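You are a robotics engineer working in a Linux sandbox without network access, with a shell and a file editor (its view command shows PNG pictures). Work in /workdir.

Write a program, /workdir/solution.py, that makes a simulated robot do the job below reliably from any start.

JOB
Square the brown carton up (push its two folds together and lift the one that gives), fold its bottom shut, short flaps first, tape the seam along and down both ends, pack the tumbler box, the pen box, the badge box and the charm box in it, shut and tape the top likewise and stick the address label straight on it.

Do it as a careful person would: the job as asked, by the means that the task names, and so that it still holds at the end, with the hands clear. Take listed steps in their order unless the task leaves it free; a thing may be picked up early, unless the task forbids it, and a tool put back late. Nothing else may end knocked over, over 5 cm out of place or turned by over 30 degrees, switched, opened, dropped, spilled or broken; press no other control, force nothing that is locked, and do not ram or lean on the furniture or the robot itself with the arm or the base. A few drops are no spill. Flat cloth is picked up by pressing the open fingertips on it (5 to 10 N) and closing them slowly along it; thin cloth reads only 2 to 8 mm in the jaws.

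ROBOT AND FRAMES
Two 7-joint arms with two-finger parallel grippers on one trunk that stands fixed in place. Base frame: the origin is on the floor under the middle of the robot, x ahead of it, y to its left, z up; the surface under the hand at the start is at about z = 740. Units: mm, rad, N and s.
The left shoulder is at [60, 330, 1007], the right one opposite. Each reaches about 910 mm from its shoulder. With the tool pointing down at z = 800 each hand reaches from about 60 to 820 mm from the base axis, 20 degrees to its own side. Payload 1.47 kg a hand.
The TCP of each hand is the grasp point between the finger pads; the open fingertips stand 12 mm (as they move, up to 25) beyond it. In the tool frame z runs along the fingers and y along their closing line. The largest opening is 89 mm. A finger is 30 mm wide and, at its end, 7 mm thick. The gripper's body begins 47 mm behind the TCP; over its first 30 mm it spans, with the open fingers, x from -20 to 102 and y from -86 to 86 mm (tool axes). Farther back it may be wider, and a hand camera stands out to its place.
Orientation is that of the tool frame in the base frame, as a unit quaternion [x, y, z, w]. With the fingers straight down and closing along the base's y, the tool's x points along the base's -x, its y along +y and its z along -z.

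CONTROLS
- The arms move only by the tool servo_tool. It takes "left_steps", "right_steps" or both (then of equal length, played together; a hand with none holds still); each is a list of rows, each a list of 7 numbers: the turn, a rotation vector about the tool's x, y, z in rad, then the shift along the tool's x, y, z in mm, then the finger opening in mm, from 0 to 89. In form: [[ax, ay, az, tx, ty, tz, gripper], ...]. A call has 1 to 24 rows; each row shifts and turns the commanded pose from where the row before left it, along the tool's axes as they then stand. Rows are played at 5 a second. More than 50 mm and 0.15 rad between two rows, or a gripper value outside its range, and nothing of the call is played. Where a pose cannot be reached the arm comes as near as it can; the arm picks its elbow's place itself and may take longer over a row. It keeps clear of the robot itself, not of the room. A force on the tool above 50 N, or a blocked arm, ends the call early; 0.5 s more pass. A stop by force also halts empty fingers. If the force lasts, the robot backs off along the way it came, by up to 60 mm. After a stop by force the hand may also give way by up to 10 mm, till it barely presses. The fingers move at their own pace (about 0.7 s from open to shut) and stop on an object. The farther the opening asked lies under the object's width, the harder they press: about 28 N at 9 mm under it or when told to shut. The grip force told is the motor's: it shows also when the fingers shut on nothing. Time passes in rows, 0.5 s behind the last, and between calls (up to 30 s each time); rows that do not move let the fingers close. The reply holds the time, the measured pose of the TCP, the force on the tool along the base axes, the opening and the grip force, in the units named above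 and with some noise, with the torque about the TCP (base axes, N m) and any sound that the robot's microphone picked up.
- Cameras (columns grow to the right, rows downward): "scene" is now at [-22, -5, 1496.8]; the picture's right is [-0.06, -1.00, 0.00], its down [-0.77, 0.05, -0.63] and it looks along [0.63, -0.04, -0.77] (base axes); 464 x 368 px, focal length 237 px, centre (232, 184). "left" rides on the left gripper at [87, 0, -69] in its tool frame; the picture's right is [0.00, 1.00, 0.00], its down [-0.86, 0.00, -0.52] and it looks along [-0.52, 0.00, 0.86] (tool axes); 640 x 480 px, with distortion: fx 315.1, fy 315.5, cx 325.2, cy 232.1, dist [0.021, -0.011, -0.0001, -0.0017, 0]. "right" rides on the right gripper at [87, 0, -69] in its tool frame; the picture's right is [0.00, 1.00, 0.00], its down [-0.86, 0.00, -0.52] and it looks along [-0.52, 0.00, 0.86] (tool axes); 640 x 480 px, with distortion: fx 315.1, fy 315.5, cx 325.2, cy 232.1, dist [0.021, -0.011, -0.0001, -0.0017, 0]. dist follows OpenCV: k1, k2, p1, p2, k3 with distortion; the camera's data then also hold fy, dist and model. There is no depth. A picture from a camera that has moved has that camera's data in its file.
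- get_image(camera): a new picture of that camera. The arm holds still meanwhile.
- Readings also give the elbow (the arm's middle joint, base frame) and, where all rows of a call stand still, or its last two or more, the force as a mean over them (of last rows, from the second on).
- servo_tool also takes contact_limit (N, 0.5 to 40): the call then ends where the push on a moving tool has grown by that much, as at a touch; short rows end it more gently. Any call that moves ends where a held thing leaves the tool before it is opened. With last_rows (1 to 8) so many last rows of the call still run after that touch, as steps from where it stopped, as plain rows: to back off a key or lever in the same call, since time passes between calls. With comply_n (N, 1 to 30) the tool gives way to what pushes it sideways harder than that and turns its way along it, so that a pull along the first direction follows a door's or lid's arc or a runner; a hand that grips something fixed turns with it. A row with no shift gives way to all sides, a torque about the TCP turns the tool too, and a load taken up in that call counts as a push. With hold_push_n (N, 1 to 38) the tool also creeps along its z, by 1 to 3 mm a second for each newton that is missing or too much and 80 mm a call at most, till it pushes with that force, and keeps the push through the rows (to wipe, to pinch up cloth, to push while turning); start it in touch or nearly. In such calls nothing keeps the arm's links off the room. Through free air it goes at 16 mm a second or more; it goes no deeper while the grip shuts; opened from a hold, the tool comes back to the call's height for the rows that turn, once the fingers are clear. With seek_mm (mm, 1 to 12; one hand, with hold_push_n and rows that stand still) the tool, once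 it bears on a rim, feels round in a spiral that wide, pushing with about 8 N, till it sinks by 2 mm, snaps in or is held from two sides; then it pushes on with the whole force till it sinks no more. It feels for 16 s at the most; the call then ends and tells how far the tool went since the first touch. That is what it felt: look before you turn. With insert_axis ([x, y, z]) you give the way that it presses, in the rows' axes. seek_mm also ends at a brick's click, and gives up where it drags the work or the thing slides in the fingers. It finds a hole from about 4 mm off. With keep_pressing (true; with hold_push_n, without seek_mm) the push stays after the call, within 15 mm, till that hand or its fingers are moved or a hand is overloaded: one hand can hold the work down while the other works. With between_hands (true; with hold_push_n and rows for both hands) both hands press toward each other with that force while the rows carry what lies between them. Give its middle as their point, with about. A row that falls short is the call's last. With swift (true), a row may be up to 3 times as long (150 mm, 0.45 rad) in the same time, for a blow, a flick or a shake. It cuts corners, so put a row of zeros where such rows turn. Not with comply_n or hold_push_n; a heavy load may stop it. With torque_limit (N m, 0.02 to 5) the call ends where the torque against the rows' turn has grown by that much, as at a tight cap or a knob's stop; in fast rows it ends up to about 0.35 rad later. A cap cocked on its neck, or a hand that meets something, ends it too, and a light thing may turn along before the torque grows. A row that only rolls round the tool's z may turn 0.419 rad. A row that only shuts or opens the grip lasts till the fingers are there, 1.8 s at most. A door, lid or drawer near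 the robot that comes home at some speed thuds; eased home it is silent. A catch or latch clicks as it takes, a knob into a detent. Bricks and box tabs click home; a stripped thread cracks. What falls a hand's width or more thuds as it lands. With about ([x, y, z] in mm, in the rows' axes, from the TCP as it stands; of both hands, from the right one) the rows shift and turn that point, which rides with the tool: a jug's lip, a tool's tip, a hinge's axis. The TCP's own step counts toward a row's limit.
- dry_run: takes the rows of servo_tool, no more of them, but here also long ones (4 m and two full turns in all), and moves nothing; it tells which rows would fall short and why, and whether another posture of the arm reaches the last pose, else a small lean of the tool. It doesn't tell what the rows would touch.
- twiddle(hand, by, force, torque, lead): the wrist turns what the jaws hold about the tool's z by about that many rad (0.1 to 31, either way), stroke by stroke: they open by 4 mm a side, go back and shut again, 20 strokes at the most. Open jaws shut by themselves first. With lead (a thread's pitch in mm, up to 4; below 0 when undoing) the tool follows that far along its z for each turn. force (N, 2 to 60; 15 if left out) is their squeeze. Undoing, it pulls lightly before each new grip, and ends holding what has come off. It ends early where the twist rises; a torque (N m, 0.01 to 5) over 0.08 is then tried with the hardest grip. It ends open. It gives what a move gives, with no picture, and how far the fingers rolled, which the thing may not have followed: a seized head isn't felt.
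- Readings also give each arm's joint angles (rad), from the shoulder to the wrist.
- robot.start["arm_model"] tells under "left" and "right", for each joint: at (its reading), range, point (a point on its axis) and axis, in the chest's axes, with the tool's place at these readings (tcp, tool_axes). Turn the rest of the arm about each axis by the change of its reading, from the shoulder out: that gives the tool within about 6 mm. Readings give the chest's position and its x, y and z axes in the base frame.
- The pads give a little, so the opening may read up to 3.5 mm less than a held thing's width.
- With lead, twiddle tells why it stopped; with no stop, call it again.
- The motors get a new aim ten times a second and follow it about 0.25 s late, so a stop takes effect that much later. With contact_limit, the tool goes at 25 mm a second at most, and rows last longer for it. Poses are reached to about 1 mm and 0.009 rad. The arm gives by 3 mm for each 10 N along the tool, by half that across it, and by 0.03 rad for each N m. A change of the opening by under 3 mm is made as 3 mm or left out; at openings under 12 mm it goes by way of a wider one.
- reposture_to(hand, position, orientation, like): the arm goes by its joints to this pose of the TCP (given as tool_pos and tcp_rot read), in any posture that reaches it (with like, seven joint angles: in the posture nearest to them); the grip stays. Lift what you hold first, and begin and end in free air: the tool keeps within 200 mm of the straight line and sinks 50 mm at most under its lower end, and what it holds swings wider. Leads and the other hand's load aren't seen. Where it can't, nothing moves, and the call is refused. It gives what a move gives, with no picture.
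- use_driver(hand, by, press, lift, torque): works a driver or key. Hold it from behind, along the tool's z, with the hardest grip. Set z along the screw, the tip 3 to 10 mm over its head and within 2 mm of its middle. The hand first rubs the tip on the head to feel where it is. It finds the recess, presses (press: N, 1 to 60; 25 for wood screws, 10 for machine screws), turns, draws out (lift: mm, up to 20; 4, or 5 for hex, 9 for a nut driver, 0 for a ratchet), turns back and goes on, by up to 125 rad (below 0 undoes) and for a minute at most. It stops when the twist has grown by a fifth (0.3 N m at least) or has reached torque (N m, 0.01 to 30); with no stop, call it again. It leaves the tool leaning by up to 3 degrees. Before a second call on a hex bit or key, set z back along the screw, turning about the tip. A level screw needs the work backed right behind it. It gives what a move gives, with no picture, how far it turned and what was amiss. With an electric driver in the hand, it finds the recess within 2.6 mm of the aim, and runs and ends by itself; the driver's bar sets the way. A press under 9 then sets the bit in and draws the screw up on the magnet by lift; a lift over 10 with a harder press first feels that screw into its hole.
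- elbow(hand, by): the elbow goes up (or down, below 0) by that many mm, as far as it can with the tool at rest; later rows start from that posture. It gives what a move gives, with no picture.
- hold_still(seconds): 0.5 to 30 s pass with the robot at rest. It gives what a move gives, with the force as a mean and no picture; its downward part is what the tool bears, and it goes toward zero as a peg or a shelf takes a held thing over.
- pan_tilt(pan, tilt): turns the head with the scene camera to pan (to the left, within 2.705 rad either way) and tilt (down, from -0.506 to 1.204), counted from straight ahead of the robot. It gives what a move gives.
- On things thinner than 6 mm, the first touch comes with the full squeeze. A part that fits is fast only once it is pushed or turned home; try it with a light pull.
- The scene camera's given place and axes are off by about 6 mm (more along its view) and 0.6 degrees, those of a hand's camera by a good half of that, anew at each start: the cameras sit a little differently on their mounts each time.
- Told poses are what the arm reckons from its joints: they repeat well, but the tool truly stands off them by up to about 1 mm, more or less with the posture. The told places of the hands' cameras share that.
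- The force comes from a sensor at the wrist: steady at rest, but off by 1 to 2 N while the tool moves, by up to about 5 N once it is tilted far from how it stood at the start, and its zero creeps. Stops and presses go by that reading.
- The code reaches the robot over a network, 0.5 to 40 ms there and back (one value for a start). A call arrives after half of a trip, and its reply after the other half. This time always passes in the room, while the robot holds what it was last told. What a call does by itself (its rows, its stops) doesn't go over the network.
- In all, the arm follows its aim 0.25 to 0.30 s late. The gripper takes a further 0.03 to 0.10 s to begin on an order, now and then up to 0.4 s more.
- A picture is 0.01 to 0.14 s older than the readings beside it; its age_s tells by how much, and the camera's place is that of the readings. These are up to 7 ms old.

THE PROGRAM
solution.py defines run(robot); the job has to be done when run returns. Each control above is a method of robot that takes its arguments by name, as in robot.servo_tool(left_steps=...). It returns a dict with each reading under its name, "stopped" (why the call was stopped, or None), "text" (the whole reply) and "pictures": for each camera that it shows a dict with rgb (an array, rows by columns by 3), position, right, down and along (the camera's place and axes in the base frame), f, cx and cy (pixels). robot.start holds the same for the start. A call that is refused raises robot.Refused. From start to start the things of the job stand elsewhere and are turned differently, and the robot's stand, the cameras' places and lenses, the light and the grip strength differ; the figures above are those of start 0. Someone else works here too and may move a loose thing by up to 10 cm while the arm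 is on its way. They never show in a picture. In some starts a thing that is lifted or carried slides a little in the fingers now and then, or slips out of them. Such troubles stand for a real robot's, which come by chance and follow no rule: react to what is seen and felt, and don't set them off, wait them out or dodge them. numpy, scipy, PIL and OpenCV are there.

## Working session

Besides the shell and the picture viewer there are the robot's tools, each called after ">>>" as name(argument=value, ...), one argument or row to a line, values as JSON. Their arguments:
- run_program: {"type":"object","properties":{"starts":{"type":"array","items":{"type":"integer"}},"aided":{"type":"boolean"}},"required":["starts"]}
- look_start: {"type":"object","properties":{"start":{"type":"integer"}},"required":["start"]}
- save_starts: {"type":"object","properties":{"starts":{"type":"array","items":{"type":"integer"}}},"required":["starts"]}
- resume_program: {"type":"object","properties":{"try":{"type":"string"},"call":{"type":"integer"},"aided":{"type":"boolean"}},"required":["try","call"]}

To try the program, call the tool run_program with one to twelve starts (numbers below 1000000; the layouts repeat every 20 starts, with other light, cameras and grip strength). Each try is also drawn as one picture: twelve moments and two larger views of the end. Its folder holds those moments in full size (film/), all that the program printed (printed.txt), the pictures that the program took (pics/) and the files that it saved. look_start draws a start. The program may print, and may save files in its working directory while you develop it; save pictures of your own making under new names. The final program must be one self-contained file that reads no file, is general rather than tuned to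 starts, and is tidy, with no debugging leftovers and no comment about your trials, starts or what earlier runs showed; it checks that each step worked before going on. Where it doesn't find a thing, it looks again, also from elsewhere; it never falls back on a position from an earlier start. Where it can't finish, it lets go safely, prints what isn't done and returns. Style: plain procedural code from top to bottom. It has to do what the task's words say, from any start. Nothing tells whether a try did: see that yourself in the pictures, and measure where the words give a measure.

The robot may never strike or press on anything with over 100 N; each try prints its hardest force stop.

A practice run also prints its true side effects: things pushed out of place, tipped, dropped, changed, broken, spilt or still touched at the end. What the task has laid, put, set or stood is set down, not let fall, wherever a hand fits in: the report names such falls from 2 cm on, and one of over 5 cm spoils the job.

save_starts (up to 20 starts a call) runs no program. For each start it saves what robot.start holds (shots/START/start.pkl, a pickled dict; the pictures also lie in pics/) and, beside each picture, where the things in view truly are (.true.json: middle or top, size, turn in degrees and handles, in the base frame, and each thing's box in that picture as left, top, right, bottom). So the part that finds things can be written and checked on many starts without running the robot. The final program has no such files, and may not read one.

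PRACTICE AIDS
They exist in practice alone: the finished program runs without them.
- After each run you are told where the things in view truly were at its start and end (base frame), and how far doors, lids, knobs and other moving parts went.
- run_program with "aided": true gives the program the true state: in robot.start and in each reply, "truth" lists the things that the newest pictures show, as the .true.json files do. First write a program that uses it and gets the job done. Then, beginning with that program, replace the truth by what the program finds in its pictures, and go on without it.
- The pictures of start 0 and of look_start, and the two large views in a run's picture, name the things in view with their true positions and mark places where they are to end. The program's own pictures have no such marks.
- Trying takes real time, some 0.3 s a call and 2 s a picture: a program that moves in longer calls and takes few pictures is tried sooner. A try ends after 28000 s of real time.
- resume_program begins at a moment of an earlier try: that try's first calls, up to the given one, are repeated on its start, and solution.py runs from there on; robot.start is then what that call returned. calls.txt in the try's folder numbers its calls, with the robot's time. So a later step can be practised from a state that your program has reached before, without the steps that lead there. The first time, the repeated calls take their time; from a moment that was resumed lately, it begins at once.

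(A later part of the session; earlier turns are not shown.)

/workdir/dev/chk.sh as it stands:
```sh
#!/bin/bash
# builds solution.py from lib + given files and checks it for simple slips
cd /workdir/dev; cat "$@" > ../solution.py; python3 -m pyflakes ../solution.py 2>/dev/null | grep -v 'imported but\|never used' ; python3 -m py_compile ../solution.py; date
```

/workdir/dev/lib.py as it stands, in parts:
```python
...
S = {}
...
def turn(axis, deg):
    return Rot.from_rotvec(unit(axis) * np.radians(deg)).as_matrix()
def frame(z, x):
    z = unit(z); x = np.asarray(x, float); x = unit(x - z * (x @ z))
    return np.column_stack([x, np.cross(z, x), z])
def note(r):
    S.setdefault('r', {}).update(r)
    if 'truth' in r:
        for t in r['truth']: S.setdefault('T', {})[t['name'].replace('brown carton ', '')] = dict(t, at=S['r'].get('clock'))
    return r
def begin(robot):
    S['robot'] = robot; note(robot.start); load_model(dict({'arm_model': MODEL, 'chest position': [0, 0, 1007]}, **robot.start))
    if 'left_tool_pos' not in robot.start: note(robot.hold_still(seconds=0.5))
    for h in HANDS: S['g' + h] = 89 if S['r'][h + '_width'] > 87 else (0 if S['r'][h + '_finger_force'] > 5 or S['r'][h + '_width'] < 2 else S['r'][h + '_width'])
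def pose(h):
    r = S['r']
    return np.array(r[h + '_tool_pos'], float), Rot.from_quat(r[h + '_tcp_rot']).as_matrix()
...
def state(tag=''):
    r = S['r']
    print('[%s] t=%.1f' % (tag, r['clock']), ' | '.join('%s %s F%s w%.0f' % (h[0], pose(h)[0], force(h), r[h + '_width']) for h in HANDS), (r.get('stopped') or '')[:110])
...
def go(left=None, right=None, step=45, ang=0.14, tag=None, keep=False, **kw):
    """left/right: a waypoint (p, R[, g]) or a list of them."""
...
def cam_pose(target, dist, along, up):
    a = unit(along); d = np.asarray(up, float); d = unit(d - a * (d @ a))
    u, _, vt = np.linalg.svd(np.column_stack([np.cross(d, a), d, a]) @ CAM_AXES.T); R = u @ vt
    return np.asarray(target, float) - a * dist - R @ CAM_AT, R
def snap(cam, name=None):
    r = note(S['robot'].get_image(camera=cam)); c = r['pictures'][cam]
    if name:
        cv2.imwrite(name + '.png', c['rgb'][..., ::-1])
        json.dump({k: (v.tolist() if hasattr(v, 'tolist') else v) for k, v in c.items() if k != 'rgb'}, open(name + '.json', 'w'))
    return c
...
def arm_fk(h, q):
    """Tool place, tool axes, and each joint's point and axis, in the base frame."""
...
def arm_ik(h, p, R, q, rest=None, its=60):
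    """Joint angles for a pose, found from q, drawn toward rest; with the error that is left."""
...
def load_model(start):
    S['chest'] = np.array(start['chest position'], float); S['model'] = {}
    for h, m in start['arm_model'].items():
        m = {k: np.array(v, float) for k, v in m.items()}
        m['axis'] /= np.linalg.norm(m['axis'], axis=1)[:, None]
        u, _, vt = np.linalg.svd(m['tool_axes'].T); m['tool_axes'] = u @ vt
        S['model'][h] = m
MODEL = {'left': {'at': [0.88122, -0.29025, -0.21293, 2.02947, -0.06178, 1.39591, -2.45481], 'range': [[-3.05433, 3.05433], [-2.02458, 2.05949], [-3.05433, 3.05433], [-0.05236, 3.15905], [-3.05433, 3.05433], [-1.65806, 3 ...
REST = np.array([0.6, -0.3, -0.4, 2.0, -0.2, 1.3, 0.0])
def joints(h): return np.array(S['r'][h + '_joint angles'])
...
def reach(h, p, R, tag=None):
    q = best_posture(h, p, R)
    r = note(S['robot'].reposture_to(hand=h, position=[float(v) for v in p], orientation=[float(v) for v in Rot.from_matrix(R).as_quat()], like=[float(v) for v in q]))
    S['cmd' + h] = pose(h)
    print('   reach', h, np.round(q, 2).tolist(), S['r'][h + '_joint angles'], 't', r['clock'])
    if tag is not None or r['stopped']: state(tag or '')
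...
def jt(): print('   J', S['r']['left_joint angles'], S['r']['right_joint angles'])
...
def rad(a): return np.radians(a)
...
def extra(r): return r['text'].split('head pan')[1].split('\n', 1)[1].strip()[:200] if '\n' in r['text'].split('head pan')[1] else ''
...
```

```bash
cd /workdir/dev; for f in e14.py e15.py e16.py e17.py e18.py e19.py; do echo "#### $f"; cat $f; done; cat geo.py mont.py
```

```text
#### e14.py
def run(robot):
    begin(robot); state('begin')
    c = np.array([485.5, -241, 876.]); e = Y; f = X
    RD = frame(-Z, f)
    hold_at = lambda z: (c + 35 * f + (z - c[2] + 12) * Z, RD, 89)
    RL = frame(-Z - 0.5 * e, f)
    L = lambda th, **k: edge_pose(c - 86.7 * f + 50.7 * Z + 90 * e, -f, th, RL, **k)
    go(left=(pose('left')[0] + [-30, 30, 40], None, 0), right=(pose('right')[0] + 50 * Z, None))
    reach_for('right', [hold_at(1060), hold_at(925)])
    reach_for('left', [L(0, lift=60)] + [L(t) for t in (0, 45, 90)])
    go(right=hold_at(975), left=L(0, lift=15), tag='over')
    go(right=hold_at(918), keep=True, step=8, tag='hold'); truth()
    for t in (0, 3, 8, 14, 20, 30, 45, 60, 75, 90):
        go(left=L(t), keep=True, step=8, tag='long %d' % t); truth()
        if np.linalg.norm(force('left')) > 30: return
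    jt(); snap('scene', 's1')
    go(right=hold_at(1040), keep=True, step=20, tag='up'); truth()
    RR = frame(-Z + 0.2 * e, f)
    Rf = lambda th, **k: edge_pose(c + 86.7 * f + 50.7 * Z - 40 * e, f, th, RR, **k)
    go(right=Rf(0, lift=25), tag='out'); jt()
    go(left=[L(t, lift=6) for t in (80, 65, 50, 40)] + [L(40, lift=50)], keep=True, step=10, tag='released'); truth()
    go(right=Rf(0, lift=8), keep=True)
    for t in (0, 3, 8, 14, 20, 30, 45, 60, 75, 90):
        go(right=Rf(t), keep=True, step=8, tag='long %d' % t); truth()
        if np.linalg.norm(force('right')) > 30: return
    jt(); snap('scene', 's2'); hold(6); state('held')
    go(right=[Rf(t, lift=6) for t in (80, 65, 50, 40)] + [Rf(40, lift=60)], keep=True, step=10, tag='released'); truth()
    p, R = pose('right'); go(right=(p + [0, -200, 40], R))
    RB = pitched(e, 60)
    c, e = carton()
    B = lambda z: tip_pose(c + 65 * e + (z - c[2]) * Z, Z, RB, 76)
    go(left=B(1010), tag='bridge'); jt()
    for z in (975, 955, 940, 932, 928, 925, 922):
        go(left=B(z), keep=True, step=7, tag='bridge %d' % z); truth()
        if np.linalg.norm(force('left')) > 18: break
    snap('scene', 's3'); snap('left', 'l3')
#### e15.py
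def run(robot):
    begin(robot); state('begin')
    c = np.array([485.7, -241, 928.5]); t = Y
    p, R = pose('left'); corner = p + tip_len(77) * R[:, 2] - 15 * R[:, 0]; corner[2] = 914
    S['cmdleft'] = corner_pose(corner + 8 * Z, R, 76)[:2]; S['gleft'] = 76
    go(left=[corner_pose(corner, pitched(Y, a), 76) for a in (60, 52, 44, 35)], keep=True, ang=0.08, tag='lean'); snap('left', 'l0'); truth()
    u = turn(Z, 10) @ X; v = np.cross(Z, u); roller = np.array([474, -591, 771.5]) + 141.5 * u - 50.5 * v
    G = lambda dz, g: gun_hand(roller + dz * Z, u, v, g)
    reach('right', *G(130, 0)[:2])
    go(right=G(130, 50)); go(right=G(0, 50), step=30, tag='down')
    go(right=G(0, 0), tag='grip'); print(S['r']['right_width'], S['r']['right_finger_force']); snap('right', 'r0')
    go(right=[G(40, 0), G(200, 0), gun_pose(c - 240 * t + 60 * Z, t, 82)], step=30, tag='turned'); jt()
    snap('right', 'r1'); snap('left', 'l1'); snap('scene', 's1'); print(S['T']['blue tape gun'], tq('right'))
    go(right=gun_pose(c - 155 * t - 45 * Z, t, 84), step=25, tag='near'); jt(); hold(0.5); state('still'); print(tq('right')); snap('left', 'l2'); snap('scene', 's2'); print(S['T']['blue tape gun'])
    for s in (-145, -140, -136, -132, -128, -124):
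        r = go(right=gun_pose(c + s * t - 45 * Z, t, 84), keep=True, tag='in %d' % s); print(tq('right'), extra(r))
        if force('right')[1] < -4: break
    for dz in (-35, -20, -5):
        r = go(right=gun_pose(c + s * t + dz * Z, t, 84), keep=True, step=5, tag='up %d' % dz); print(tq('right'), extra(r)); truth()
    snap('left', 'l3')
    for ds, dz in ((-126, 3), (-120, 6), (-110, 6), (-95, 6), (-75, 6)):
        r = go(right=gun_pose(c + max(s, ds) * t + dz * Z, t, 84), keep=True, step=5, tag='over %d' % ds); print(tq('right'), extra(r)); truth()
    snap('left', 'l4'); snap('scene', 's4'); print(list(S['T']))
#### e16.py
def run(robot):
    begin(robot); state('begin')
    c = np.array([485.7, -241, 928.5]); t = Y
    S['cmdright'] = gun_pose(c - 75 * t + 6 * Z, t, 84)[:2]; S['gright'] = 0; S['gleft'] = 76
    def roll(s, dz, a, step=8):
        r = go(right=gun_pose(c + s * t + dz * Z, t, a), keep=True, step=step, ang=0.06, tag='s %d dz %d a %d' % (s, dz, a)); print('     ', tq('right'), extra(r))
    for s in (-50, -25, 0): roll(s, 6, 84)
    snap('left', 'l0')
    p, R = pose('left'); go(left=[(p + [0, 0, 12], R), (p + [0, 60, 40], R)], step=10, tag='left off'); snap('left', 'l1')
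    go(left=cam_pose(c + 110 * t, 390, [-0.38, -0.9, -0.15], Z), tag='left away'); jt(); snap('left', 'l2')
    for s, a in ((30, 74), (60, 64), (90, 54), (110, 44), (122, 40)): roll(s, 6, a)
    snap('left', 'l3'); snap('scene', 's3')
    for s, dz in ((128, 5), (132, 0), (134, -6), (134, -15), (134, -30), (134, -45)): roll(s, dz, 40, 5)
    snap('left', 'l4'); snap('scene', 's4')
    for a in (46, 52, 58, 64): roll(134, -45, a)
    snap('left', 'l5'); snap('scene', 's5')
    for s in (140, 150, 170): roll(s, -45, 64, 5)
    snap('left', 'l6'); snap('scene', 's6')
#### e17.py
def run(robot):
    begin(robot); state('begin')
    c = np.array([485.7, -241, 928.5]); t = Y
    S['cmdright'] = gun_pose(c - 128 * t - 45 * Z, t, 84)[:2]; S['gright'] = 0; S['gleft'] = 76
    def roll(s, dz, a, step=8):
        r = go(right=gun_pose(c + s * t + dz * Z, t, a), keep=True, step=step, ang=0.06)
        print('s %d dz %d a %d' % (s, dz, a), force('right'), force('left'), tq('right'), extra(r)); return 'rip' in r['text']
    n = 0
    for s in (-125, -122, -119): n += roll(s, -45, 84)
    for dz in (-35, -25, -15, -8, -25, -40, -55, -65): n += roll(-120, dz, 84, 5)
    if not n:
        for a in (100, 115):
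            roll(-130, -55, a)
            for dz in (-55, -40, -25, -10): n += roll(-121, dz, a, 5)
            if n: break
    roll(-170, -20, 84); roll(-170, 60, 84, 20); roll(-60, 60, 84, 20); snap('left', 'l0')
    for dz in (20, 12, 9, 6): roll(-60, dz, 84, 5)
    for s in (-40, -20): roll(s, 6, 84)
    roll(-20, 40, 84); snap('left', 'l1'); roll(-60, 140, 84, 20); snap('left', 'l2')
    u = turn(Z, 10) @ X; v = np.cross(Z, u); roller = np.array([474, -591, 771.5]) + 141.5 * u - 50.5 * v
    G = lambda dz, g: gun_hand(roller + dz * Z, u, v, g)
    r = go(right=[gun_pose(c - 240 * t + 60 * Z, t, 82), G(200, 0), G(40, 0)], step=30, tag='back'); print(extra(r))
    go(right=G(1, 0), step=8, tag='down'); go(right=G(1, 50), tag='open'); go(right=G(130, 89), tag='up')
    reach('right', *cam_pose(c - 123 * t - 30 * Z, 230, [0.3, 1, -0.55], Z)); snap('right', 'r0')
    p, R = pose('left'); go(left=(p + [0, 0, 12], R), step=10); go(left=(p + [0, 60, 60], R)); snap('left', 'l3'); snap('right', 'r1'); snap('scene', 's1')
#### e18.py
import time
def rows_of(h, path):
    p0, R0 = pose(h); rows = []
    for w in path:
        p, R = w[:2]
        rows.append([float(v) for v in (*Rot.from_matrix(R0.T @ R).as_rotvec(), *(R0.T @ (p - p0)), S['g' + h])]); p0, R0 = p, R
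    return rows
def run(robot):
    begin(robot); state('begin')
    u = turn(Z, 10) @ X; v = np.cross(Z, u); roller = np.array([474, -591, 771.5]) + 141.5 * u - 50.5 * v
    go(left=(pose('left')[0] + [0, 250, 0], None), right=(pose('right')[0] + [0, -100, 30], None, 0))
    for delta, az, c, top in ((30, 120, (520, -230), 929), (30, 120, (520, -230), 848), (15, 120, (520, -230), 848), (30, 120, (470, -230), 848), (30, 112, (520, -230), 848)):
        GUN['delta'] = delta; t = turn(Z, az) @ X; c = np.array([*c, top]); f = np.cross(t, Z)
        G = lambda dz: gun_hand(roller + dz * Z, u, v, 0)
        T = [gun_pose(c + s * t + dz * Z, t, a) for s, dz, a in [(-155,-42,84),(-135,0,78),(-40,12,70),(40,12,60),(120,12,48),(135,0,45),(135,-45,45)]]
        print('---', delta, az, c)
        reach('right', *G(200)[:2])
        t0 = time.time(); r = robot.dry_run(right_steps=rows_of('right', T)); print(time.time() - t0, r['text'][-500:], list(r))
        for i, w in enumerate(T):
            go(right=w); print(S['r']['right_joint angles'], S['r']['right_elbow'], S['r']['clock'])
        go(right=[gun_pose(c + 120 * t + 60 * Z, t, 60), gun_pose(c - 150 * t + 60 * Z, t, 80), G(200)]); print('back', S['r']['right_joint angles'])
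#### e19.py
def run(robot):
    begin(robot)
    L = np.array([650, 75, 830.])
    go(left=(pose('left')[0] + [0, 150, 0], None, 24))
    reach('right', *cam_pose(L - 20 * X, 190, [0.25, 1, -0.28], Z)); snap('right', 'r0')
    R = frame(X, -Y); P = lambda back, dz=0, g=24: (L + [-57 + 15 - 25 - back, 0, dz], R, g)
    reach_for('left', [P(60, 80), P(0)])
    go(left=P(40)); snap('left', 'l0'); snap('right', 'r1')
    go(left=P(0), step=10, tag='at'); snap('right', 'r2'); snap('left', 'l1')
    go(left=P(0, 0, 0), keep=True, tag='shut'); print(S['r']['left_width'], S['r']['left_finger_force']); snap('right', 'r3')
    for dz in (5, 15, 30, 50):
        r = go(left=P(0, dz, 0), keep=True, step=5, tag='up %d' % dz); print(extra(r)); snap('right', 'r%d' % (dz + 100))
    snap('left', 'l2')
import numpy as np, cv2, json
def load(p):
    c=json.load(open(p[:-4]+'.json')); c['rgb']=cv2.imread(p)[...,::-1].copy(); return c
def cam(c):
    R=np.column_stack([c['right'],c['down'],c['along']]); K=np.array([[c['f'],0,c['cx']],[0,c.get('fy',c['f']),c['cy']],[0,0,1.]]); return R,np.array(c['position'],float),K,np.array(c.get('dist',[0]*5),float)
def proj(c,P):
    R,t,K,d=cam(c); P=np.asarray(P,float).reshape(-1,3); q=(P-t)@R
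    return cv2.projectPoints(q,np.zeros(3),np.zeros(3),K,d)[0].reshape(-1,2)
def ray(c,uv):
    R,t,K,d=cam(c); n=cv2.undistortPoints(np.asarray(uv,float).reshape(-1,1,2),K,d).reshape(-1,2)
    v=np.c_[n,np.ones(len(n))]@R.T; return t,v/np.linalg.norm(v,axis=1)[:,None]
def onz(c,uv,z):
    t,v=ray(c,uv); return t+v*((z-t[2])/v[:,2])[:,None]
def tri(obs):
    A=np.zeros((3,3));b=np.zeros(3)
    for c,uv in obs:
        t,v=ray(c,uv);v=v[0];M=np.eye(3)-np.outer(v,v);A+=M;b+=M@t
    return np.linalg.solve(A,b)
def ortho(c,o,u,v,nu,nv,s):
    """image[j,i] = point o + u*i*s + v*j*s"""
    I,J=np.meshgrid(np.arange(nu),np.arange(nv))
    P=np.asarray(o,float)+I[...,None]*s*np.asarray(u,float)+J[...,None]*s*np.asarray(v,float)
    uv=proj(c,P).reshape(nv,nu,2).astype(np.float32)
    return cv2.remap(c['rgb'],uv[...,0],uv[...,1],cv2.INTER_CUBIC)
import sys,cv2,numpy as np,os
# usage: mont.py out cols scale flip files...
out,cols,sc,flip=sys.argv[1],int(sys.argv[2]),float(sys.argv[3]),int(sys.argv[4])
ims=[]
for f in sys.argv[5:]:
    a=cv2.imread(f)
    if flip and a.shape[1]==640: a=a[::-1,::-1].copy()
    a=cv2.resize(a,(int(640*sc),int(480*sc)),interpolation=cv2.INTER_CUBIC if sc>1 else cv2.INTER_AREA)
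    cv2.putText(a,os.path.basename(f)[:-4],(4,16),0,0.5,(0,255,255),1)
    ims.append(a)
while len(ims)%cols: ims.append(np.zeros_like(ims[0]))
cv2.imwrite(out,np.vstack([np.hstack(ims[i:i+cols]) for i in range(0,len(ims),cols)]))
```

View /workdir/start0/pics/000_scene.png

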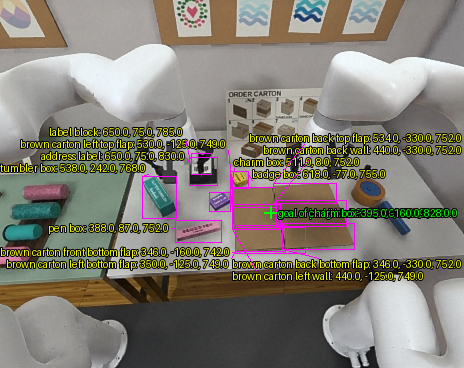

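```bash
cd /workdir/dev; tail -5 ../runs/023*/calls.txt; cat > e20.py <<'EOF'
def run(robot):
    begin(robot); state('begin')
    S['gleft'] = 0
    top = 753.5; L = np.array([440, -330, top]); d = -Y
    def P(h, pitch, back=0, g=0):
        z = d * np.cos(rad(pitch)) - Z * np.sin(rad(pitch))
        R = frame(z, np.cross(d, Z))
        tip = L - d * (57 - 15 + back) + h * Z
        return tip - 25 * z, R, g
    go(right=(pose('right')[0] + [0, -150, 100], None), left=(pose('left')[0] + [-30, 0, 60], None, 0))
    reach('right', *cam_pose(L + 20 * Y + 10 * Z, 210, [0.9, 0.15, -0.55], Z))
    go(left=[(np.array([480, -100, 940.]), P(0, 20)[1], 0), P(100, 35)], tag='over'); jt(); snap('right', 'r0'); snap('left', 'l0')
    for h in (80, 70, 60, 50, 35, 20, 12):
        r = go(left=P(h, 38), keep=True, step=8, tag='h %d' % h); print(extra(r)); snap('right', 'r%d' % (200 - h))
    snap('left', 'l1')
    r = go(left=P(14, 42, 0, 10), keep=True, tag='open'); print(extra(r)); snap('right', 'r300')
    for b in (8, 16, 30, 50):
        r = go(left=P(14, 42, b, 10), keep=True, step=5, tag='back %d' % b); print(extra(r)); snap('right', 'r%d' % (300 + b))
    snap('left', 'l2')
EOF
./chk.sh lib.py e20.py
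```

```text
17 20.5 s servo_tool
18 20.5 s get_image
19 21.9 s servo_tool
20 21.9 s get_image
21 22.0 s get_image
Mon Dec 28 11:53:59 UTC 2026
```

>>> resume_program(
  try="023",
  call=21,
)

```text
refused: try: one of 015_start0, 016_start0, 017_start0, 018_start0, 019_start0, 020_start0, 021_start0, 022_start40, 022_start0, 022_start20, 022_start60, 023_start0
```

>>> resume_program(
  try="023_start0",
  call=21,
)

```text
start 0: the program ran to its end; ended at 41 s after 31 calls; force stops 0; side effects: oc label is still touched; picture: runs/024_start0/film.png
truly, at the start (base frame, mm): brown carton middle [440.0, -160.0, 742.0], turned -90.0 degrees; tumbler box middle [538.0, 242.0, 768.0], turned -148.0 degrees; brown carton inside top [395.0, -160.0, 828.0], turned -90.0 degrees; pen box middle [388.0, 87.0, 752.0], turned -77.0 degrees; badge box middle [618.0, -77.0, 755.0], turned 21.0 degrees; charm box middle [511.0, 8.0, 752.0], turned 122.0 degrees; address label middle [650.0, 75.0, 830.0], turned -90.0 degrees; brown carton back bottom flap middle [346.0, -330.0, 752.0], turned to 0.0 degrees (shut 90.0, open 0.0); brown carton back wall middle [440.0, -330.0, 752.0], turned to 178.0 degrees (shut 90.0, open 0.0); brown carton front bottom flap middle [346.0, -160.0, 742.0], turned to 0.0 degrees (shut 90.0, open 0.0); brown carton left bottom flap middle [350.0, -125.0, 749.0], turned to 0.0 degrees (shut 90.0, open 0.0); brown carton left wall middle [440.0, -125.0, 749.0], turned to 2.0 degrees (shut 90.0, open 0.0); brown carton back top flap middle [534.0, -330.0, 752.0], turned to 0.0 degrees (shut 90.0, open 0.0); brown carton front top flap middle [534.0, -160.0, 742.0], turned to 0.0 degrees (shut 90.0, open 0.0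); brown carton left top flap middle [530.0, -125.0, 749.0], turned to 0.0 degrees (shut 90.0, open 0.0); label block middle [650.0, 75.0, 785.0], turned -90.0 degrees
truly, at the end (base frame, mm): brown carton middle [440.0, -160.0, 742.0], turned -90.0 degrees; brown carton inside top [395.0, -160.0, 828.0], turned -90.0 degrees; pen box middle [388.0, 87.0, 752.0], turned -77.0 degrees; badge box middle [618.0, -77.0, 755.0], turned 21.0 degrees; charm box middle [511.0, 8.0, 752.0], turned 122.0 degrees; address label middle [577.0, -13.0, 807.0], turned -123.0 degrees; brown carton back bottom flap middle [346.0, -330.0, 752.0], turned to 0.0 degrees (shut 90.0, open 0.0); brown carton back wall middle [440.0, -330.0, 752.0], turned to 178.0 degrees (shut 90.0, open 0.0); label block middle [650.0, 75.0, 785.0], turned -90.0 degrees; brown carton left top flap middle [530.0, -125.0, 749.0], turned to 0.0 degrees (shut 90.0, open 0.0); brown carton left wall middle [440.0, -125.0, 749.0], turned to 2.0 degrees (shut 90.0, open 0.0); brown carton back top flap middle [534.0, -330.0, 752.0], turned to 0.0 degrees (shut 90.0, open 0.0); brown carton front bottom flap middle [346.0, -160.0, 742.0], turned to 0.0 degrees (shut 90.0, open 0.0); brown carton front top flap middle [534.0, -160.0, 742.0], turned to 0.0 degrees (shut 90.0, open 0.0); brown carton left bottom flap middle [350.0, -125.0, 749.0], turned to 0.0 degrees (shut 90.0, open 0.0); blue tape gun middle [474.0, -591.0, 769.0], turned 10.0 degrees
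truly, parts that move: brown carton back bottom flap turns from 90 (shut) to 0 (open) degrees: 0 at the start, 0 to 0 on the way, 0 at the end; brown carton back wall turns from 90 (shut) to 0 (open) degrees: 178 at the start, 178 to 178 on the way, 178 at the end; brown carton front bottom flap turns from 90 (shut) to 0 (open) degrees: 0 at the start, 0 to 0 on the way, 0 at the end; brown carton left bottom flap turns from 90 (shut) to 0 (open) degrees: 0 at the start, 0 to 0 on the way, 0 at the end; brown carton left wall turns from 90 (shut) to 0 (open) degrees: 2 at the start, 2 to 2 on the way, 2 at the end; brown carton back top flap turns from 90 (shut) to 0 (open) degrees: 0 at the start, 0 to 0 on the way, 0 at the end; brown carton front top flap turns from 90 (shut) to 0 (open) degrees: 0 at the start, 0 to 0 on the way, 0 at the end; brown carton left top flap turns from 90 (shut) to 0 (open) degrees: 0 at the start, 0 to 0 on the way, 0 at the end
68] [0.703, -0.353, -0.504, 2.716, 2.506, -0.302, 0.586]
   short left [ 95.5 275.3  74.9] 62.4 [0.747, 0.15, -0.133, 2.421, -3.068, 0.815, 1.482] 83]
[h 80] t=28.9 l [535.5   7.  923.8] F[-0.1 -0.3  0. ] w0 | r [ 370.2 -321.5  851.5] F[-0.7 -0.2  0.2] w89 

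   short left [ 99.7 273.2  76.1] 62.4 [0.745, 0.185, -0.131, 2.407, -3.07, 0.838, 1.489] 83]
[h 70] t=30.0 l [539.7   4.9 915. ] F[-0.1 -1.5  0.2] w0 | r [ 370.2 -321.5  851.5] F[-0.8 -0.1  0.2] w89 

   short left [103.2 270.9  76.7] 62.9 [0.745, 0.222, -0.127, 2.393, -3.054, 0.862, 1.485] 83]
[h 60] t=31.0 l [543.2   2.6 905.6] F[-0.4 -0.5  0. ] w0 | r [ 370.2 -321.5  851.5] F[-0.7 -0.1  0.2] w89 

   short left [107.8 269.   77.8] 62.8 [0.801, 0.258, -0.183, 2.375, -3.058, 0.876, 1.508] 83]
[h 50] t=32.0 l [547.8   0.7 896.7] F[0.1 0.  0. ] w0 | r [ 370.3 -321.5  851.5] F[-0.6 -0.2  0.3] w89 

   short left [114.1 266.3  80.5] 62.9 [1.15, 0.356, -0.529, 2.347, -3.056, 0.894, 1.642] 83]
[h 35] t=33.0 l [554.1  -2.  884.4] F[-0.1 -0.9 -0.3] w0 | r [ 370.2 -321.6  851.5] F[-0.6 -0.3  0.3] w89 

   short left [120.7 263.4  81.4] 63.0 [1.216, 0.438, -0.593, 2.318, -3.051, 0.915, 1.705] 83]
[h 20] t=34.0 l [560.7  -4.9 870.3] F[-0.3 -0.3  0. ] w0 | r [ 370.2 -321.5  851.5] F[-0.6 -0.1  0.3] w89 

   short left [124.4 261.7  83.4] 62.9 [1.206, 0.464, -0.585, 2.302, -3.051, 0.925, 1.716] 83]
[h 12] t=34.8 l [564.4  -6.6 864.3] F[-0.2 -0.6 -0.1] w0 | r [ 370.2 -321.5  851.5] F[-0.8 -0.2  0.2] w89 

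   short left [123.2 262.4  81.6] 63.2 [1.068, 0.408, -0.452, 2.286, -3.065, 0.848, 1.641] 83]
[open] t=36.2 l [563.2  -7.  865.8] F[-0.1 -0.8  0.1] w10 | r [ 370.2 -321.5  851.5] F[-0.8 -0.2  0.2] w89 

   short left [117.6 258.1  77.6] 63.2 [1.068, 0.403, -0.45, 2.313, -3.063, 0.869, 1.639] 83]
[back 8] t=37.2 l [557.6  -3.3 861.8] F[-0.1 -0.5 -0.1] w10 | r [ 370.2 -321.5  851.5] F[-0.7 -0.2  0.2] w89 

   short left [112.1 254.2  74.1] 63.2 [1.07, 0.396, -0.449, 2.337, -3.061, 0.89, 1.637] 83]
[back 16] t=38.2 l [552.1   0.8 858.3] F[ 0.  -0.8  0.1] w10 | r [ 370.2 -321.5  851.5] F[-0.6 -0.1  0.1] w89 

   short left [101.5 247.3  67.3] 63.2 [1.072, 0.387, -0.445, 2.384, -3.058, 0.927, 1.632] 83]
[back 30] t=39.5 l [541.5   7.9 851.5] F[-0.1 -0.5 -0.3] w10 | r [ 370.2 -321.5  851.5] F[-0.7 -0.1  0.2] w89 

   short left [ 87.  236.6  57.5] 63.2 [1.073, 0.379, -0.438, 2.443, -3.051, 0.979, 1.628] 83]
[back 50] t=40.9 l [527.   17.2 841.7] F[ 0.  -0.8 -0.2] w10 | r [ 370.2 -321.5  851.5] F[-0.6 -0.1  0.2] w89
```

```bash
cd /workdir/dev; cat > k8.py <<'EOF'
exec(open('lib.py').read())
load_model({'arm_model': MODEL, 'chest position': [0, 0, 1007]})
lim = S['model']['left']['range']
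def seeds(h, p, R, n=40):
    rng = np.random.default_rng(0); out = []
    for i in range(n):
        q0 = REST + rng.uniform(-1, 1, 7) * [1.2, 0.8, 1.2, 0.6, 2.8, 1.5, 2.8]
        q, e = arm_ik(h, p, R, q0, q0, its=50)
        if e < 1: out.append(q)
    return out
def track(h, q, path):
    worst = 0; qs = [q]
    for (p0, R0), (p1, R1) in zip(path, path[1:]):
        rv = Rot.from_matrix(R0.T @ R1).as_rotvec(); n = int(max(np.linalg.norm(p1 - p0) / 40, np.linalg.norm(rv) / 0.15)) + 1
        for k in range(1, n + 1):
            q, e = arm_ik(h, p0 + (p1 - p0) * k / n, R0 @ Rot.from_rotvec(rv * k / n).as_matrix(), q); qs.append(q); worst = max(worst, e)
    qs = np.array(qs); return min(np.minimum(qs - lim[:, 0], lim[:, 1] - qs).min(), 1) - worst * (worst > 1), qs
for side in (1, -1):
  for blk, c in (((650, 75), (505, -230)), ((850, 100), (545, -230)), ((570, 100), (505, -230))):
    def P(tip, az, pitch):
        d = turn(Z, az) @ X; z = d * np.cos(rad(pitch)) - Z * np.sin(rad(pitch)); return np.array(tip, float) - 25 * z, frame(z, side * np.cross(d, Z))
    e = turn(Z, 120) @ X; tip = np.r_[c, 850] + 42 * e
    pick = [P([blk[0] - 100, blk[1], 900], 0, 5), P([blk[0] - 42, blk[1], 830], 0, 5), P([blk[0] - 60, blk[1], 930], 0, 5)]
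    put = [P(tip + 100 * Z, -60, 38), P(tip, -60, 38), P(tip + 60 * e + 30 * Z, -60, 45)]
    for name, path in (('pick', pick), ('put', put), ('all', pick + put)):
        res = sorted([(track('left', q, path)) for q in seeds('left', *path[0], 25)], key=lambda r: -r[0])
        print(side, blk, name, ' | '.join('%.2f %s' % (s, np.round(qs[0], 1).tolist()) for s, qs in res[:2]))
EOF
time python3 k8.py
```

```text
1 (650, 75) pick 0.68 [1.7, 0.4, -0.9, 2.5, -2.2, 1.0, 1.4] | 0.68 [1.6, 0.3, -0.8, 2.5, -2.2, 1.0, 1.4]
1 (650, 75) put 1.00 [0.9, 0.4, -0.3, 1.8, -1.6, -0.4, -0.1] | 1.00 [1.0, 0.4, -0.4, 1.8, -1.6, -0.4, -0.1]
1 (650, 75) all 0.45 [0.1, 0.3, 0.7, 2.5, -2.3, 1.3, 1.2] | 0.35 [-1.1, -1.5, 2.0, 2.6, 0.7, -0.6, -0.5]
1 (850, 100) pick 0.61 [0.7, 1.0, -0.2, 1.8, 0.6, -1.1, -1.6] | 0.58 [1.2, 0.8, -0.8, 1.8, -2.5, 0.6, 1.7]
1 (850, 100) put 1.00 [0.1, 0.5, 0.7, 1.9, -1.0, -0.1, -1.0] | 1.00 [0.1, 0.5, 0.6, 2.0, -0.7, -0.1, -1.3]
1 (850, 100) all 0.61 [0.7, 1.0, -0.2, 1.8, 0.6, -1.1, -1.6] | 0.57 [0.6, 1.0, -0.1, 1.8, 0.6, -1.1, -1.7]
1 (570, 100) pick 0.43 [-0.9, -1.3, 2.2, 2.7, 1.1, -0.6, -0.8] | 0.42 [1.7, 0.1, -0.7, 2.7, -2.1, 1.3, 1.3]
1 (570, 100) put 1.00 [0.9, 0.4, -0.3, 1.8, -1.6, -0.4, -0.1] | 1.00 [1.0, 0.4, -0.4, 1.8, -1.6, -0.4, -0.1]
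1 (570, 100) all 0.40 [0.3, 0.1, 0.7, 2.8, -2.1, 1.3, 1.3] | 0.35 [0.3, 0.1, 0.6, 2.8, -2.1, 1.3, 1.3]
-1 (650, 75) pick 0.69 [1.8, 1.1, -0.9, 2.5, 1.0, -0.8, 2.1] | 0.67 [1.6, 0.3, -0.8, 2.5, -2.2, 1.0, -1.8]
-1 (650, 75) put 0.90 [0.3, 0.4, 0.5, 2.1, -0.7, -0.2, 1.9] | 0.88 [1.8, 0.5, -1.0, 2.0, 1.8, 0.4, 0.0]
-1 (650, 75) all 0.48 [1.4, 0.8, -0.5, 2.4, 1.0, -1.2, 1.8] | 0.37 [1.2, 0.8, -0.3, 2.4, 1.0, -1.3, 1.7]
-1 (850, 100) pick 0.68 [0.9, 1.0, -0.4, 1.8, 0.7, -1.0, 1.7] | 0.57 [1.0, 0.7, -0.7, 1.9, -2.5, 0.7, -1.6]
-1 (850, 100) put 1.00 [0.1, 0.5, 0.6, 2.0, -0.7, -0.1, 1.8] | 0.99 [1.3, 0.4, -0.5, 1.9, 1.6, 0.3, 0.0]
-1 (850, 100) all 0.68 [0.9, 1.0, -0.4, 1.8, 0.7, -1.0, 1.7] | 0.26 [0.2, 0.6, 0.3, 1.9, -2.6, 1.0, -2.0]
-1 (570, 100) pick 0.47 [2.1, 1.1, -0.9, 2.7, 1.1, -0.8, 2.2] | 0.46 [-0.7, -0.5, 1.7, 2.7, -2.0, 0.9, -1.6]
-1 (570, 100) put 0.90 [0.3, 0.4, 0.5, 2.1, -0.7, -0.2, 1.9] | 0.88 [1.8, 0.5, -1.0, 2.0, 1.8, 0.4, 0.0]
-1 (570, 100) all 0.43 [1.6, 0.8, -0.5, 2.6, 1.1, -1.2, 1.9] | 0.41 [1.6, 0.8, -0.5, 2.6, 1.1, -1.2, 1.9]
real	0m11.415s
user	0m10.854s
sys	0m0.144s
```

```bash
cd /workdir/dev; cat > kin2.py <<'EOF'
def batch_fk(h, q):
    m = S['model'][h]; n = len(q); R = np.tile(np.eye(3), (n, 1, 1)); t = np.tile(S['chest'], (n, 1))
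    pts = np.empty((n, 7, 3)); axes = np.empty((n, 7, 3)); d = q - m['at']
    for j, (a, p) in enumerate(zip(m['axis'], m['point'])):
        pts[:, j] = R @ p + t; axes[:, j] = R @ a
        K = np.cross(np.eye(3), a)
        R = R @ (np.eye(3) + np.sin(d[:, j, None, None]) * K + (1 - np.cos(d[:, j, None, None])) * (K @ K))
        t = pts[:, j] - R @ p
    return R @ m['tcp'] + t, R @ m['tool_axes'], pts, axes
def batch_ik(h, p, R, q, its):
    lim = S['model'][h]['range']
    for i in range(its + 1):
        p0, R0, pts, axes = batch_fk(h, q)
        e = np.c_[(p - p0) / 300, np.cross(R0, R, axisa=1, axisb=0).sum(1) / 2]
        if i == its: break
        J = np.concatenate([np.cross(axes, p0[:, None] - pts) / 300, axes], 2)
        d = (J @ np.linalg.solve(J.transpose(0, 2, 1) @ J + 1e-3 * np.eye(6), e[..., None]))[..., 0]
        q = np.clip(q + d * np.minimum(1, 0.4 / (1e-9 + np.abs(d).max(1)))[:, None], lim[:, 0], lim[:, 1])
    return q, np.linalg.norm(p - p0, axis=1) + 100 * np.linalg.norm(R0 - R, axis=(1, 2)), pts
def dense(path, step=40, ang=0.15):
    out = [path[0][:2]]
    for (p0, R0, *_), (p1, R1, *_) in zip(path, path[1:]):
        rv = Rot.from_matrix(R0.T @ R1).as_rotvec(); n = int(max(np.linalg.norm(p1 - p0) / step, np.linalg.norm(rv) / ang)) + 1
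        out += [(p0 + (p1 - p0) * k / n, R0 @ Rot.from_rotvec(rv * k / n).as_matrix()) for k in range(1, n + 1)]
    return out
def track(h, q, path):
    lim = S['model'][h]['range']; score = np.full(len(q), 0.5)
    for p, R in dense(path):
        q1, err, pts = batch_ik(h, p, R, q, 3)
        margin = np.minimum(q1 - lim[:, 0], lim[:, 1] - q1).min(1)
        score = np.min([score, margin - np.maximum(0, err - 1) / 10, (pts[:, 3, 2] - 880) / 300, 0.9 - np.abs(q1 - q).max(1)], axis=0); q = q1
    return score, q
def postures(h, path, n=120):
    q = REST + np.random.default_rng(0).uniform(-1, 1, (n, 7)) * [1.2, 0.8, 1.2, 0.6, 2.8, 1.5, 2.8]
    q, err, _ = batch_ik(h, *path[0][:2], q, 30); q = q[err < 1]
    if not len(q): return np.zeros(0), q
    return track(h, q, path)[0], q
def reach_for(h, path, tag=None):
    score, q = postures(h, path); p, R = path[0][:2]
    cost = -score + 0.03 * np.abs(q - joints(h)).sum(1) + 0.05 * np.abs(q - REST)[:, :4].sum(1)
    for i in np.argsort(cost)[:6]:
        try:
            r = note(S['robot'].reposture_to(hand=h, position=[float(v) for v in p], orientation=[float(v) for v in Rot.from_matrix(R).as_quat()], like=[float(v) for v in q[i]])); break
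        except S['robot'].Refused as e: print('refused', str(e)[:150])
    S['cmd' + h] = pose(h)
    print('   reach', h, 'score %.2f' % score[i], np.round(q[i], 1).tolist(), np.round(joints(h), 1).tolist(), 't', r['clock'])
    if tag is not None or r['stopped']: state(tag or '')
EOF
cat kin2.py >> lib.py
cat > t.py <<'EOF'
exec(open('lib.py').read())
import time
load_model({'arm_model': MODEL, 'chest position': [0, 0, 1007]})
q=np.array([[0.9,0.4,-0.3,1.8,-1.6,-0.4,-0.1]])
print(batch_fk('left',q)[0], arm_fk('left',q[0])[0])
p,R=arm_fk('left',q[0])[:2]
t=time.time(); s,q=postures('left',[(p,R),(p-100*Z,R),(p+100*Y,R)]); print(time.time()-t,len(s),np.sort(s)[::-1][:10]*100)
EOF
python3 t.py
python3 - <<'EOF'
s=open('/workdir/dev/e20.py').read()
s=s.replace("    go(left=[(np.array([480, -100, 940.]), P(0, 20)[1], 0), P(100, 35)], tag='over')","    reach_for('left', [P(170, 35), P(12, 38), P(14, 42, 50)]); go(left=P(100, 35), tag='over')")
s=s.replace("    reach('right', *cam_pose(L + 20 * Y + 10 * Z, 210, [0.9, 0.15, -0.55], Z))","    reach_for('right', [cam_pose(L + 20 * Y + 10 * Z, 210, [0.9, 0.25, -0.55], Z)])")
s=s.replace("print(extra(r)); ","")
open('/workdir/dev/e20.py','w').write(s)
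EOF
./chk.sh lib.py e20.py
```

```text
[[ 485.3 -178.3  988.5]] [ 485.3 -178.3  988.5]
0.053108930587768555 59 [50. 50. 50. 50. 50. 50. 50. 50. 50. 50.]
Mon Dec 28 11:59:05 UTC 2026
```

>>> resume_program(
  try="023_start0",
  call=21,
)

```text
start 0: the program ran to its end; ended at 45 s after 33 calls; force stops 0; side effects: none; picture: runs/025_start0/film.png
truly, at the start (base frame, mm): brown carton middle [440.0, -160.0, 742.0], turned -90.0 degrees; tumbler box middle [538.0, 242.0, 768.0], turned -148.0 degrees; brown carton inside top [395.0, -160.0, 828.0], turned -90.0 degrees; pen box middle [388.0, 87.0, 752.0], turned -77.0 degrees; badge box middle [618.0, -77.0, 755.0], turned 21.0 degrees; charm box middle [511.0, 8.0, 752.0], turned 122.0 degrees; address label middle [650.0, 75.0, 830.0], turned -90.0 degrees; brown carton back bottom flap middle [346.0, -330.0, 752.0], turned to 0.0 degrees (shut 90.0, open 0.0); brown carton back wall middle [440.0, -330.0, 752.0], turned to 178.0 degrees (shut 90.0, open 0.0); brown carton front bottom flap middle [346.0, -160.0, 742.0], turned to 0.0 degrees (shut 90.0, open 0.0); brown carton left bottom flap middle [350.0, -125.0, 749.0], turned to 0.0 degrees (shut 90.0, open 0.0); brown carton left wall middle [440.0, -125.0, 749.0], turned to 2.0 degrees (shut 90.0, open 0.0); brown carton back top flap middle [534.0, -330.0, 752.0], turned to 0.0 degrees (shut 90.0, open 0.0); brown carton front top flap middle [534.0, -160.0, 742.0], turned to 0.0 degrees (shut 90.0, open 0.0); brown carton left top flap middle [530.0, -125.0, 749.0], turned to 0.0 degrees (shut 90.0, open 0.0); label block middle [650.0, 75.0, 785.0], turned -90.0 degrees
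truly, at the end (base frame, mm): brown carton middle [442.0, -162.0, 742.0], turned -90.0 degrees; tumbler box middle [538.0, 242.0, 768.0], turned -148.0 degrees; brown carton inside top [397.0, -162.0, 828.0], turned -90.0 degrees; pen box middle [388.0, 87.0, 752.0], turned -77.0 degrees; badge box middle [618.0, -77.0, 755.0], turned 21.0 degrees; charm box middle [511.0, 8.0, 752.0], turned 122.0 degrees; address label middle [439.0, -328.0, 754.0], turned 180.0 degrees; brown carton left wall middle [442.0, -127.0, 749.0], turned to 2.0 degrees (shut 90.0, open 0.0); brown carton back bottom flap middle [348.0, -332.0, 752.0], turned to 0.0 degrees (shut 90.0, open 0.0); brown carton back wall middle [441.0, -332.0, 752.0], turned to 178.0 degrees (shut 90.0, open 0.0); brown carton front bottom flap middle [348.0, -162.0, 742.0], turned to 0.1 degrees (shut 90.0, open 0.0); brown carton front top flap middle [536.0, -162.0, 742.0], turned to 0.0 degrees (shut 90.0, open 0.0); brown carton left bottom flap middle [352.0, -127.0, 749.0], turned to 0.0 degrees (shut 90.0, open 0.0); brown carton left top flap middle [532.0, -127.0, 749.0], turned to 0.0 degrees (shut 90.0, open 0.0); brown carton back top flap middle [535.0, -332.0, 752.0], turned to 0.0 degrees (shut 90.0, open 0.0); blue tape gun middle [474.0, -591.0, 769.0], turned 10.0 degrees
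truly, parts that move: brown carton back bottom flap turns from 90 (shut) to 0 (open) degrees: 0 at the start, 0 to 0 on the way, 0 at the end; brown carton back wall turns from 90 (shut) to 0 (open) degrees: 178 at the start, 178 to 178 on the way, 178 at the end; brown carton front bottom flap turns from 90 (shut) to 0 (open) degrees: 0 at the start, 0 to 0.1 on the way, 0.1 at the end; brown carton left bottom flap turns from 90 (shut) to 0 (open) degrees: 0 at the start, 0 to 0 on the way, 0 at the end; brown carton left wall turns from 90 (shut) to 0 (open) degrees: 2 at the start, 2 to 2 on the way, 2 at the end; brown carton back top flap turns from 90 (shut) to 0 (open) degrees: 0 at the start, 0 to 0 on the way, 0 at the end; brown carton front top flap turns from 90 (shut) to 0 (open) degrees: 0 at the start, 0 to 0 on the way, 0 at the end; brown carton left top flap turns from 90 (shut) to 0 (open) degrees: 0 at the start, 0 to 0 on the way, 0 at the end
[begin] t=22.0 l [582.9  75.5 879.8] F[ 0.  -0.6  0. ] w0 | r [612.6   4.9 890.1] F[-0.5 -0.2 -0.2] w89 
   reach right score 0.46 [0.8, -0.4, -0.7, 2.7, 2.5, -0.3, 0.4] [0.8, -0.4, -0.7, 2.7, 2.5, -0.3, 0.4] t 26.0
refused it found no way there; nothing moved
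   reach left score 0.50 [0.6, 0.9, 0.2, 1.1, -2.2, -0.7, 0.1] [0.6, 0.9, 0.2, 1.1, -2.2, -0.7, 0.1] t 30.3
[over] t=31.4 l [ 439.5 -267.9  868.7] F[-0.1 -0.6  0.1] w0 | r [ 370.8 -329.1  850.6] F[-0.7 -0.2  0.3] w89 
   J [0.534, 0.993, 0.305, 1.197, -2.128, -0.574, -0.145] [0.843, -0.417, -0.723, 2.71, 2.485, -0.312, 0.41]
[h 80] t=32.6 l [ 439.3 -268.9  849.2] F[ 0.  -0.7 -0.2] w0 | r [ 370.8 -329.1  850.6] F[-0.7 -0.3  0.2] w89 
[h 70] t=33.7 l [ 439.4 -269.2  839.2] F[-0.1 -0.6 -0.2] w0 | r [ 370.9 -329.1  850.6] F[-0.7 -0.3  0.2] w89 
[h 60] t=34.7 l [ 439.7 -269.2  828.9] F[-0.1 -0.6  0.2] w0 | r [ 370.9 -329.1  850.6] F[-0.6 -0.3  0.2] w89 
[h 50] t=35.7 l [ 439.2 -269.5  819.5] F[-0.3 -0.3 -0.1] w0 | r [ 370.9 -329.1  850.6] F[-0.7 -0.3  0.2] w89 
[h 35] t=36.7 l [ 439.3 -269.4  805. ] F[-0.1 -0.6 -0.1] w0 | r [ 370.9 -329.1  850.6] F[-0.7 -0.1  0.2] w89 
[h 20] t=37.7 l [ 439.3 -268.9  790.2] F[-0.5 -0.4  0.1] w0 | r [ 370.9 -329.1  850.6] F[-0.7 -0.2  0.1] w89 
[h 12] t=38.5 l [ 439.3 -269.4  782.8] F[-0.6  0.5  2.4] w0 | r [ 370.8 -329.1  850.6] F[-0.7 -0.2  0.2] w89 
[open] t=39.9 l [ 439.1 -269.9  785. ] F[ 0.1 -0.2 -0.6] w10 | r [ 371.  -329.   850.6] F[-0.6 -0.2  0.1] w89 
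[back 8] t=40.9 l [ 439.3 -262.1  784.5] F[-0.2 -0.6 -0.3] w10 | r [ 370.8 -329.1  850.6] F[-0.7 -0.2  0.1] w89 
[back 16] t=41.9 l [ 438.4 -254.2  784.6] F[-0.2 -0.5 -0.2] w10 | r [ 370.8 -329.1  850.6] F[-0.7 -0.2  0.1] w89 
[back 30] t=43.1 l [ 439.3 -240.2  785.2] F[ 0.  -0.3 -0.4] w10 | r [ 370.9 -329.1  850.6] F[-0.7 -0.2  0.2] w89 
[back 50] t=44.5 l [ 439.5 -220.3  785.2] F[-0.1 -0.4  0. ] w10 | r [ 370.9 -329.   850.6] F[-0.7 -0.2  0.2] w89
```

```bash
cd /workdir/runs/025_start0; ls; python3 ../../dev/mont.py ../../tmp/a.png 3 0.7 1 r0.png r120.png r150.png r165.png r180.png r188.png r300.png r308.png r316.png r330.png r350.png l2.png
```

```text
calls.txt
film
film.png
l0.json
l0.png
l1.json
l1.png
l2.json
l2.png
pics
printed.txt
r0.json
r0.png
r120.json
r120.png
r130.json
r130.png
r140.json
r140.png
r150.json
r150.png
r165.json
r165.png
r180.json
r180.png
r188.json
r188.png
r300.json
r300.png
r308.json
r308.png
r316.json
r316.png
r330.json
r330.png
r350.json
r350.png
solution.py
```

View /workdir/tmp/a.png

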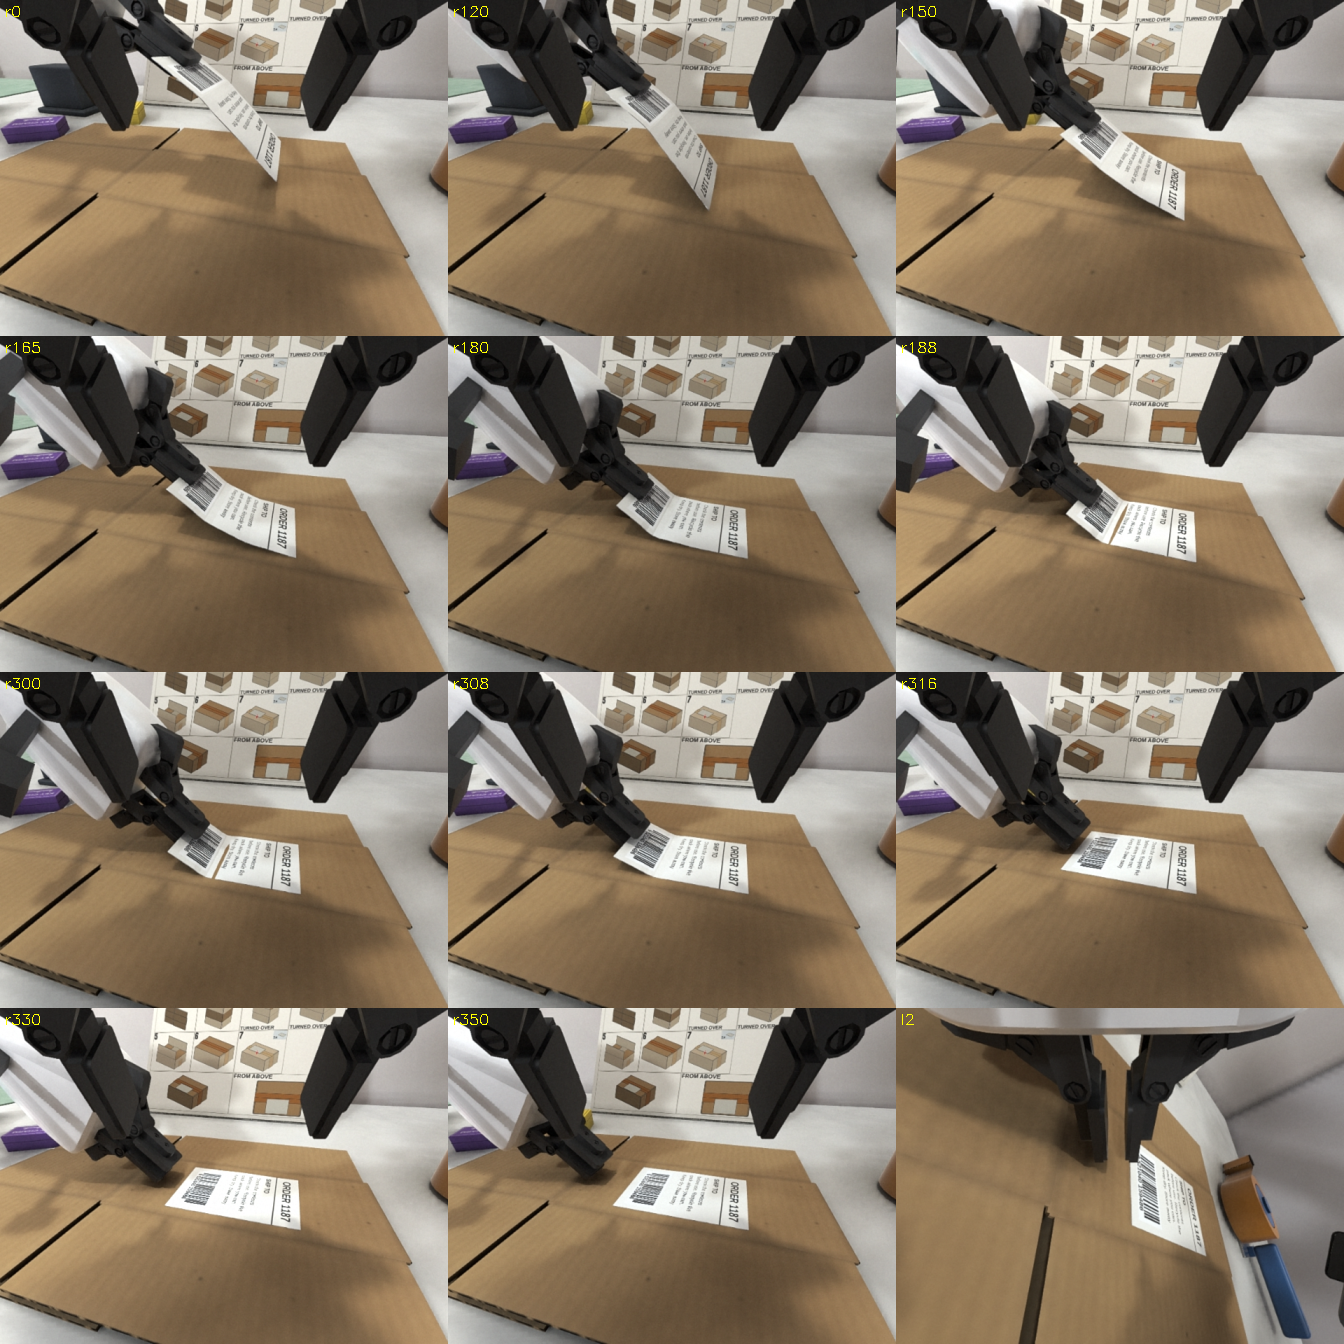

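```bash
cd /workdir/runs; ls; tail -3 021_start0/calls.txt; tail -3 020_start0/calls.txt; python3 ../dev/mont.py ../tmp/a.png 2 1 0 021_start0/s1.png 021_start0/l3.png
```

```text
002_start1
003_start0
004_start0
005_start0
006_start0
007_start0
008_start0
009_start0
010_start0
011_start0
012_start0
013_start0
014_start0
015_start0
016_start0
017_start0
018_start0
019_start0
020_start0
021_start0
022_start0
022_start20
022_start40
022_start60
023_start0
024_start0
025_start0
179 271.9 s get_image
180 272.0 s get_image
181 272.0 s get_image
185 269.6 s servo_tool
186 269.6 s get_image
187 269.7 s get_image
```

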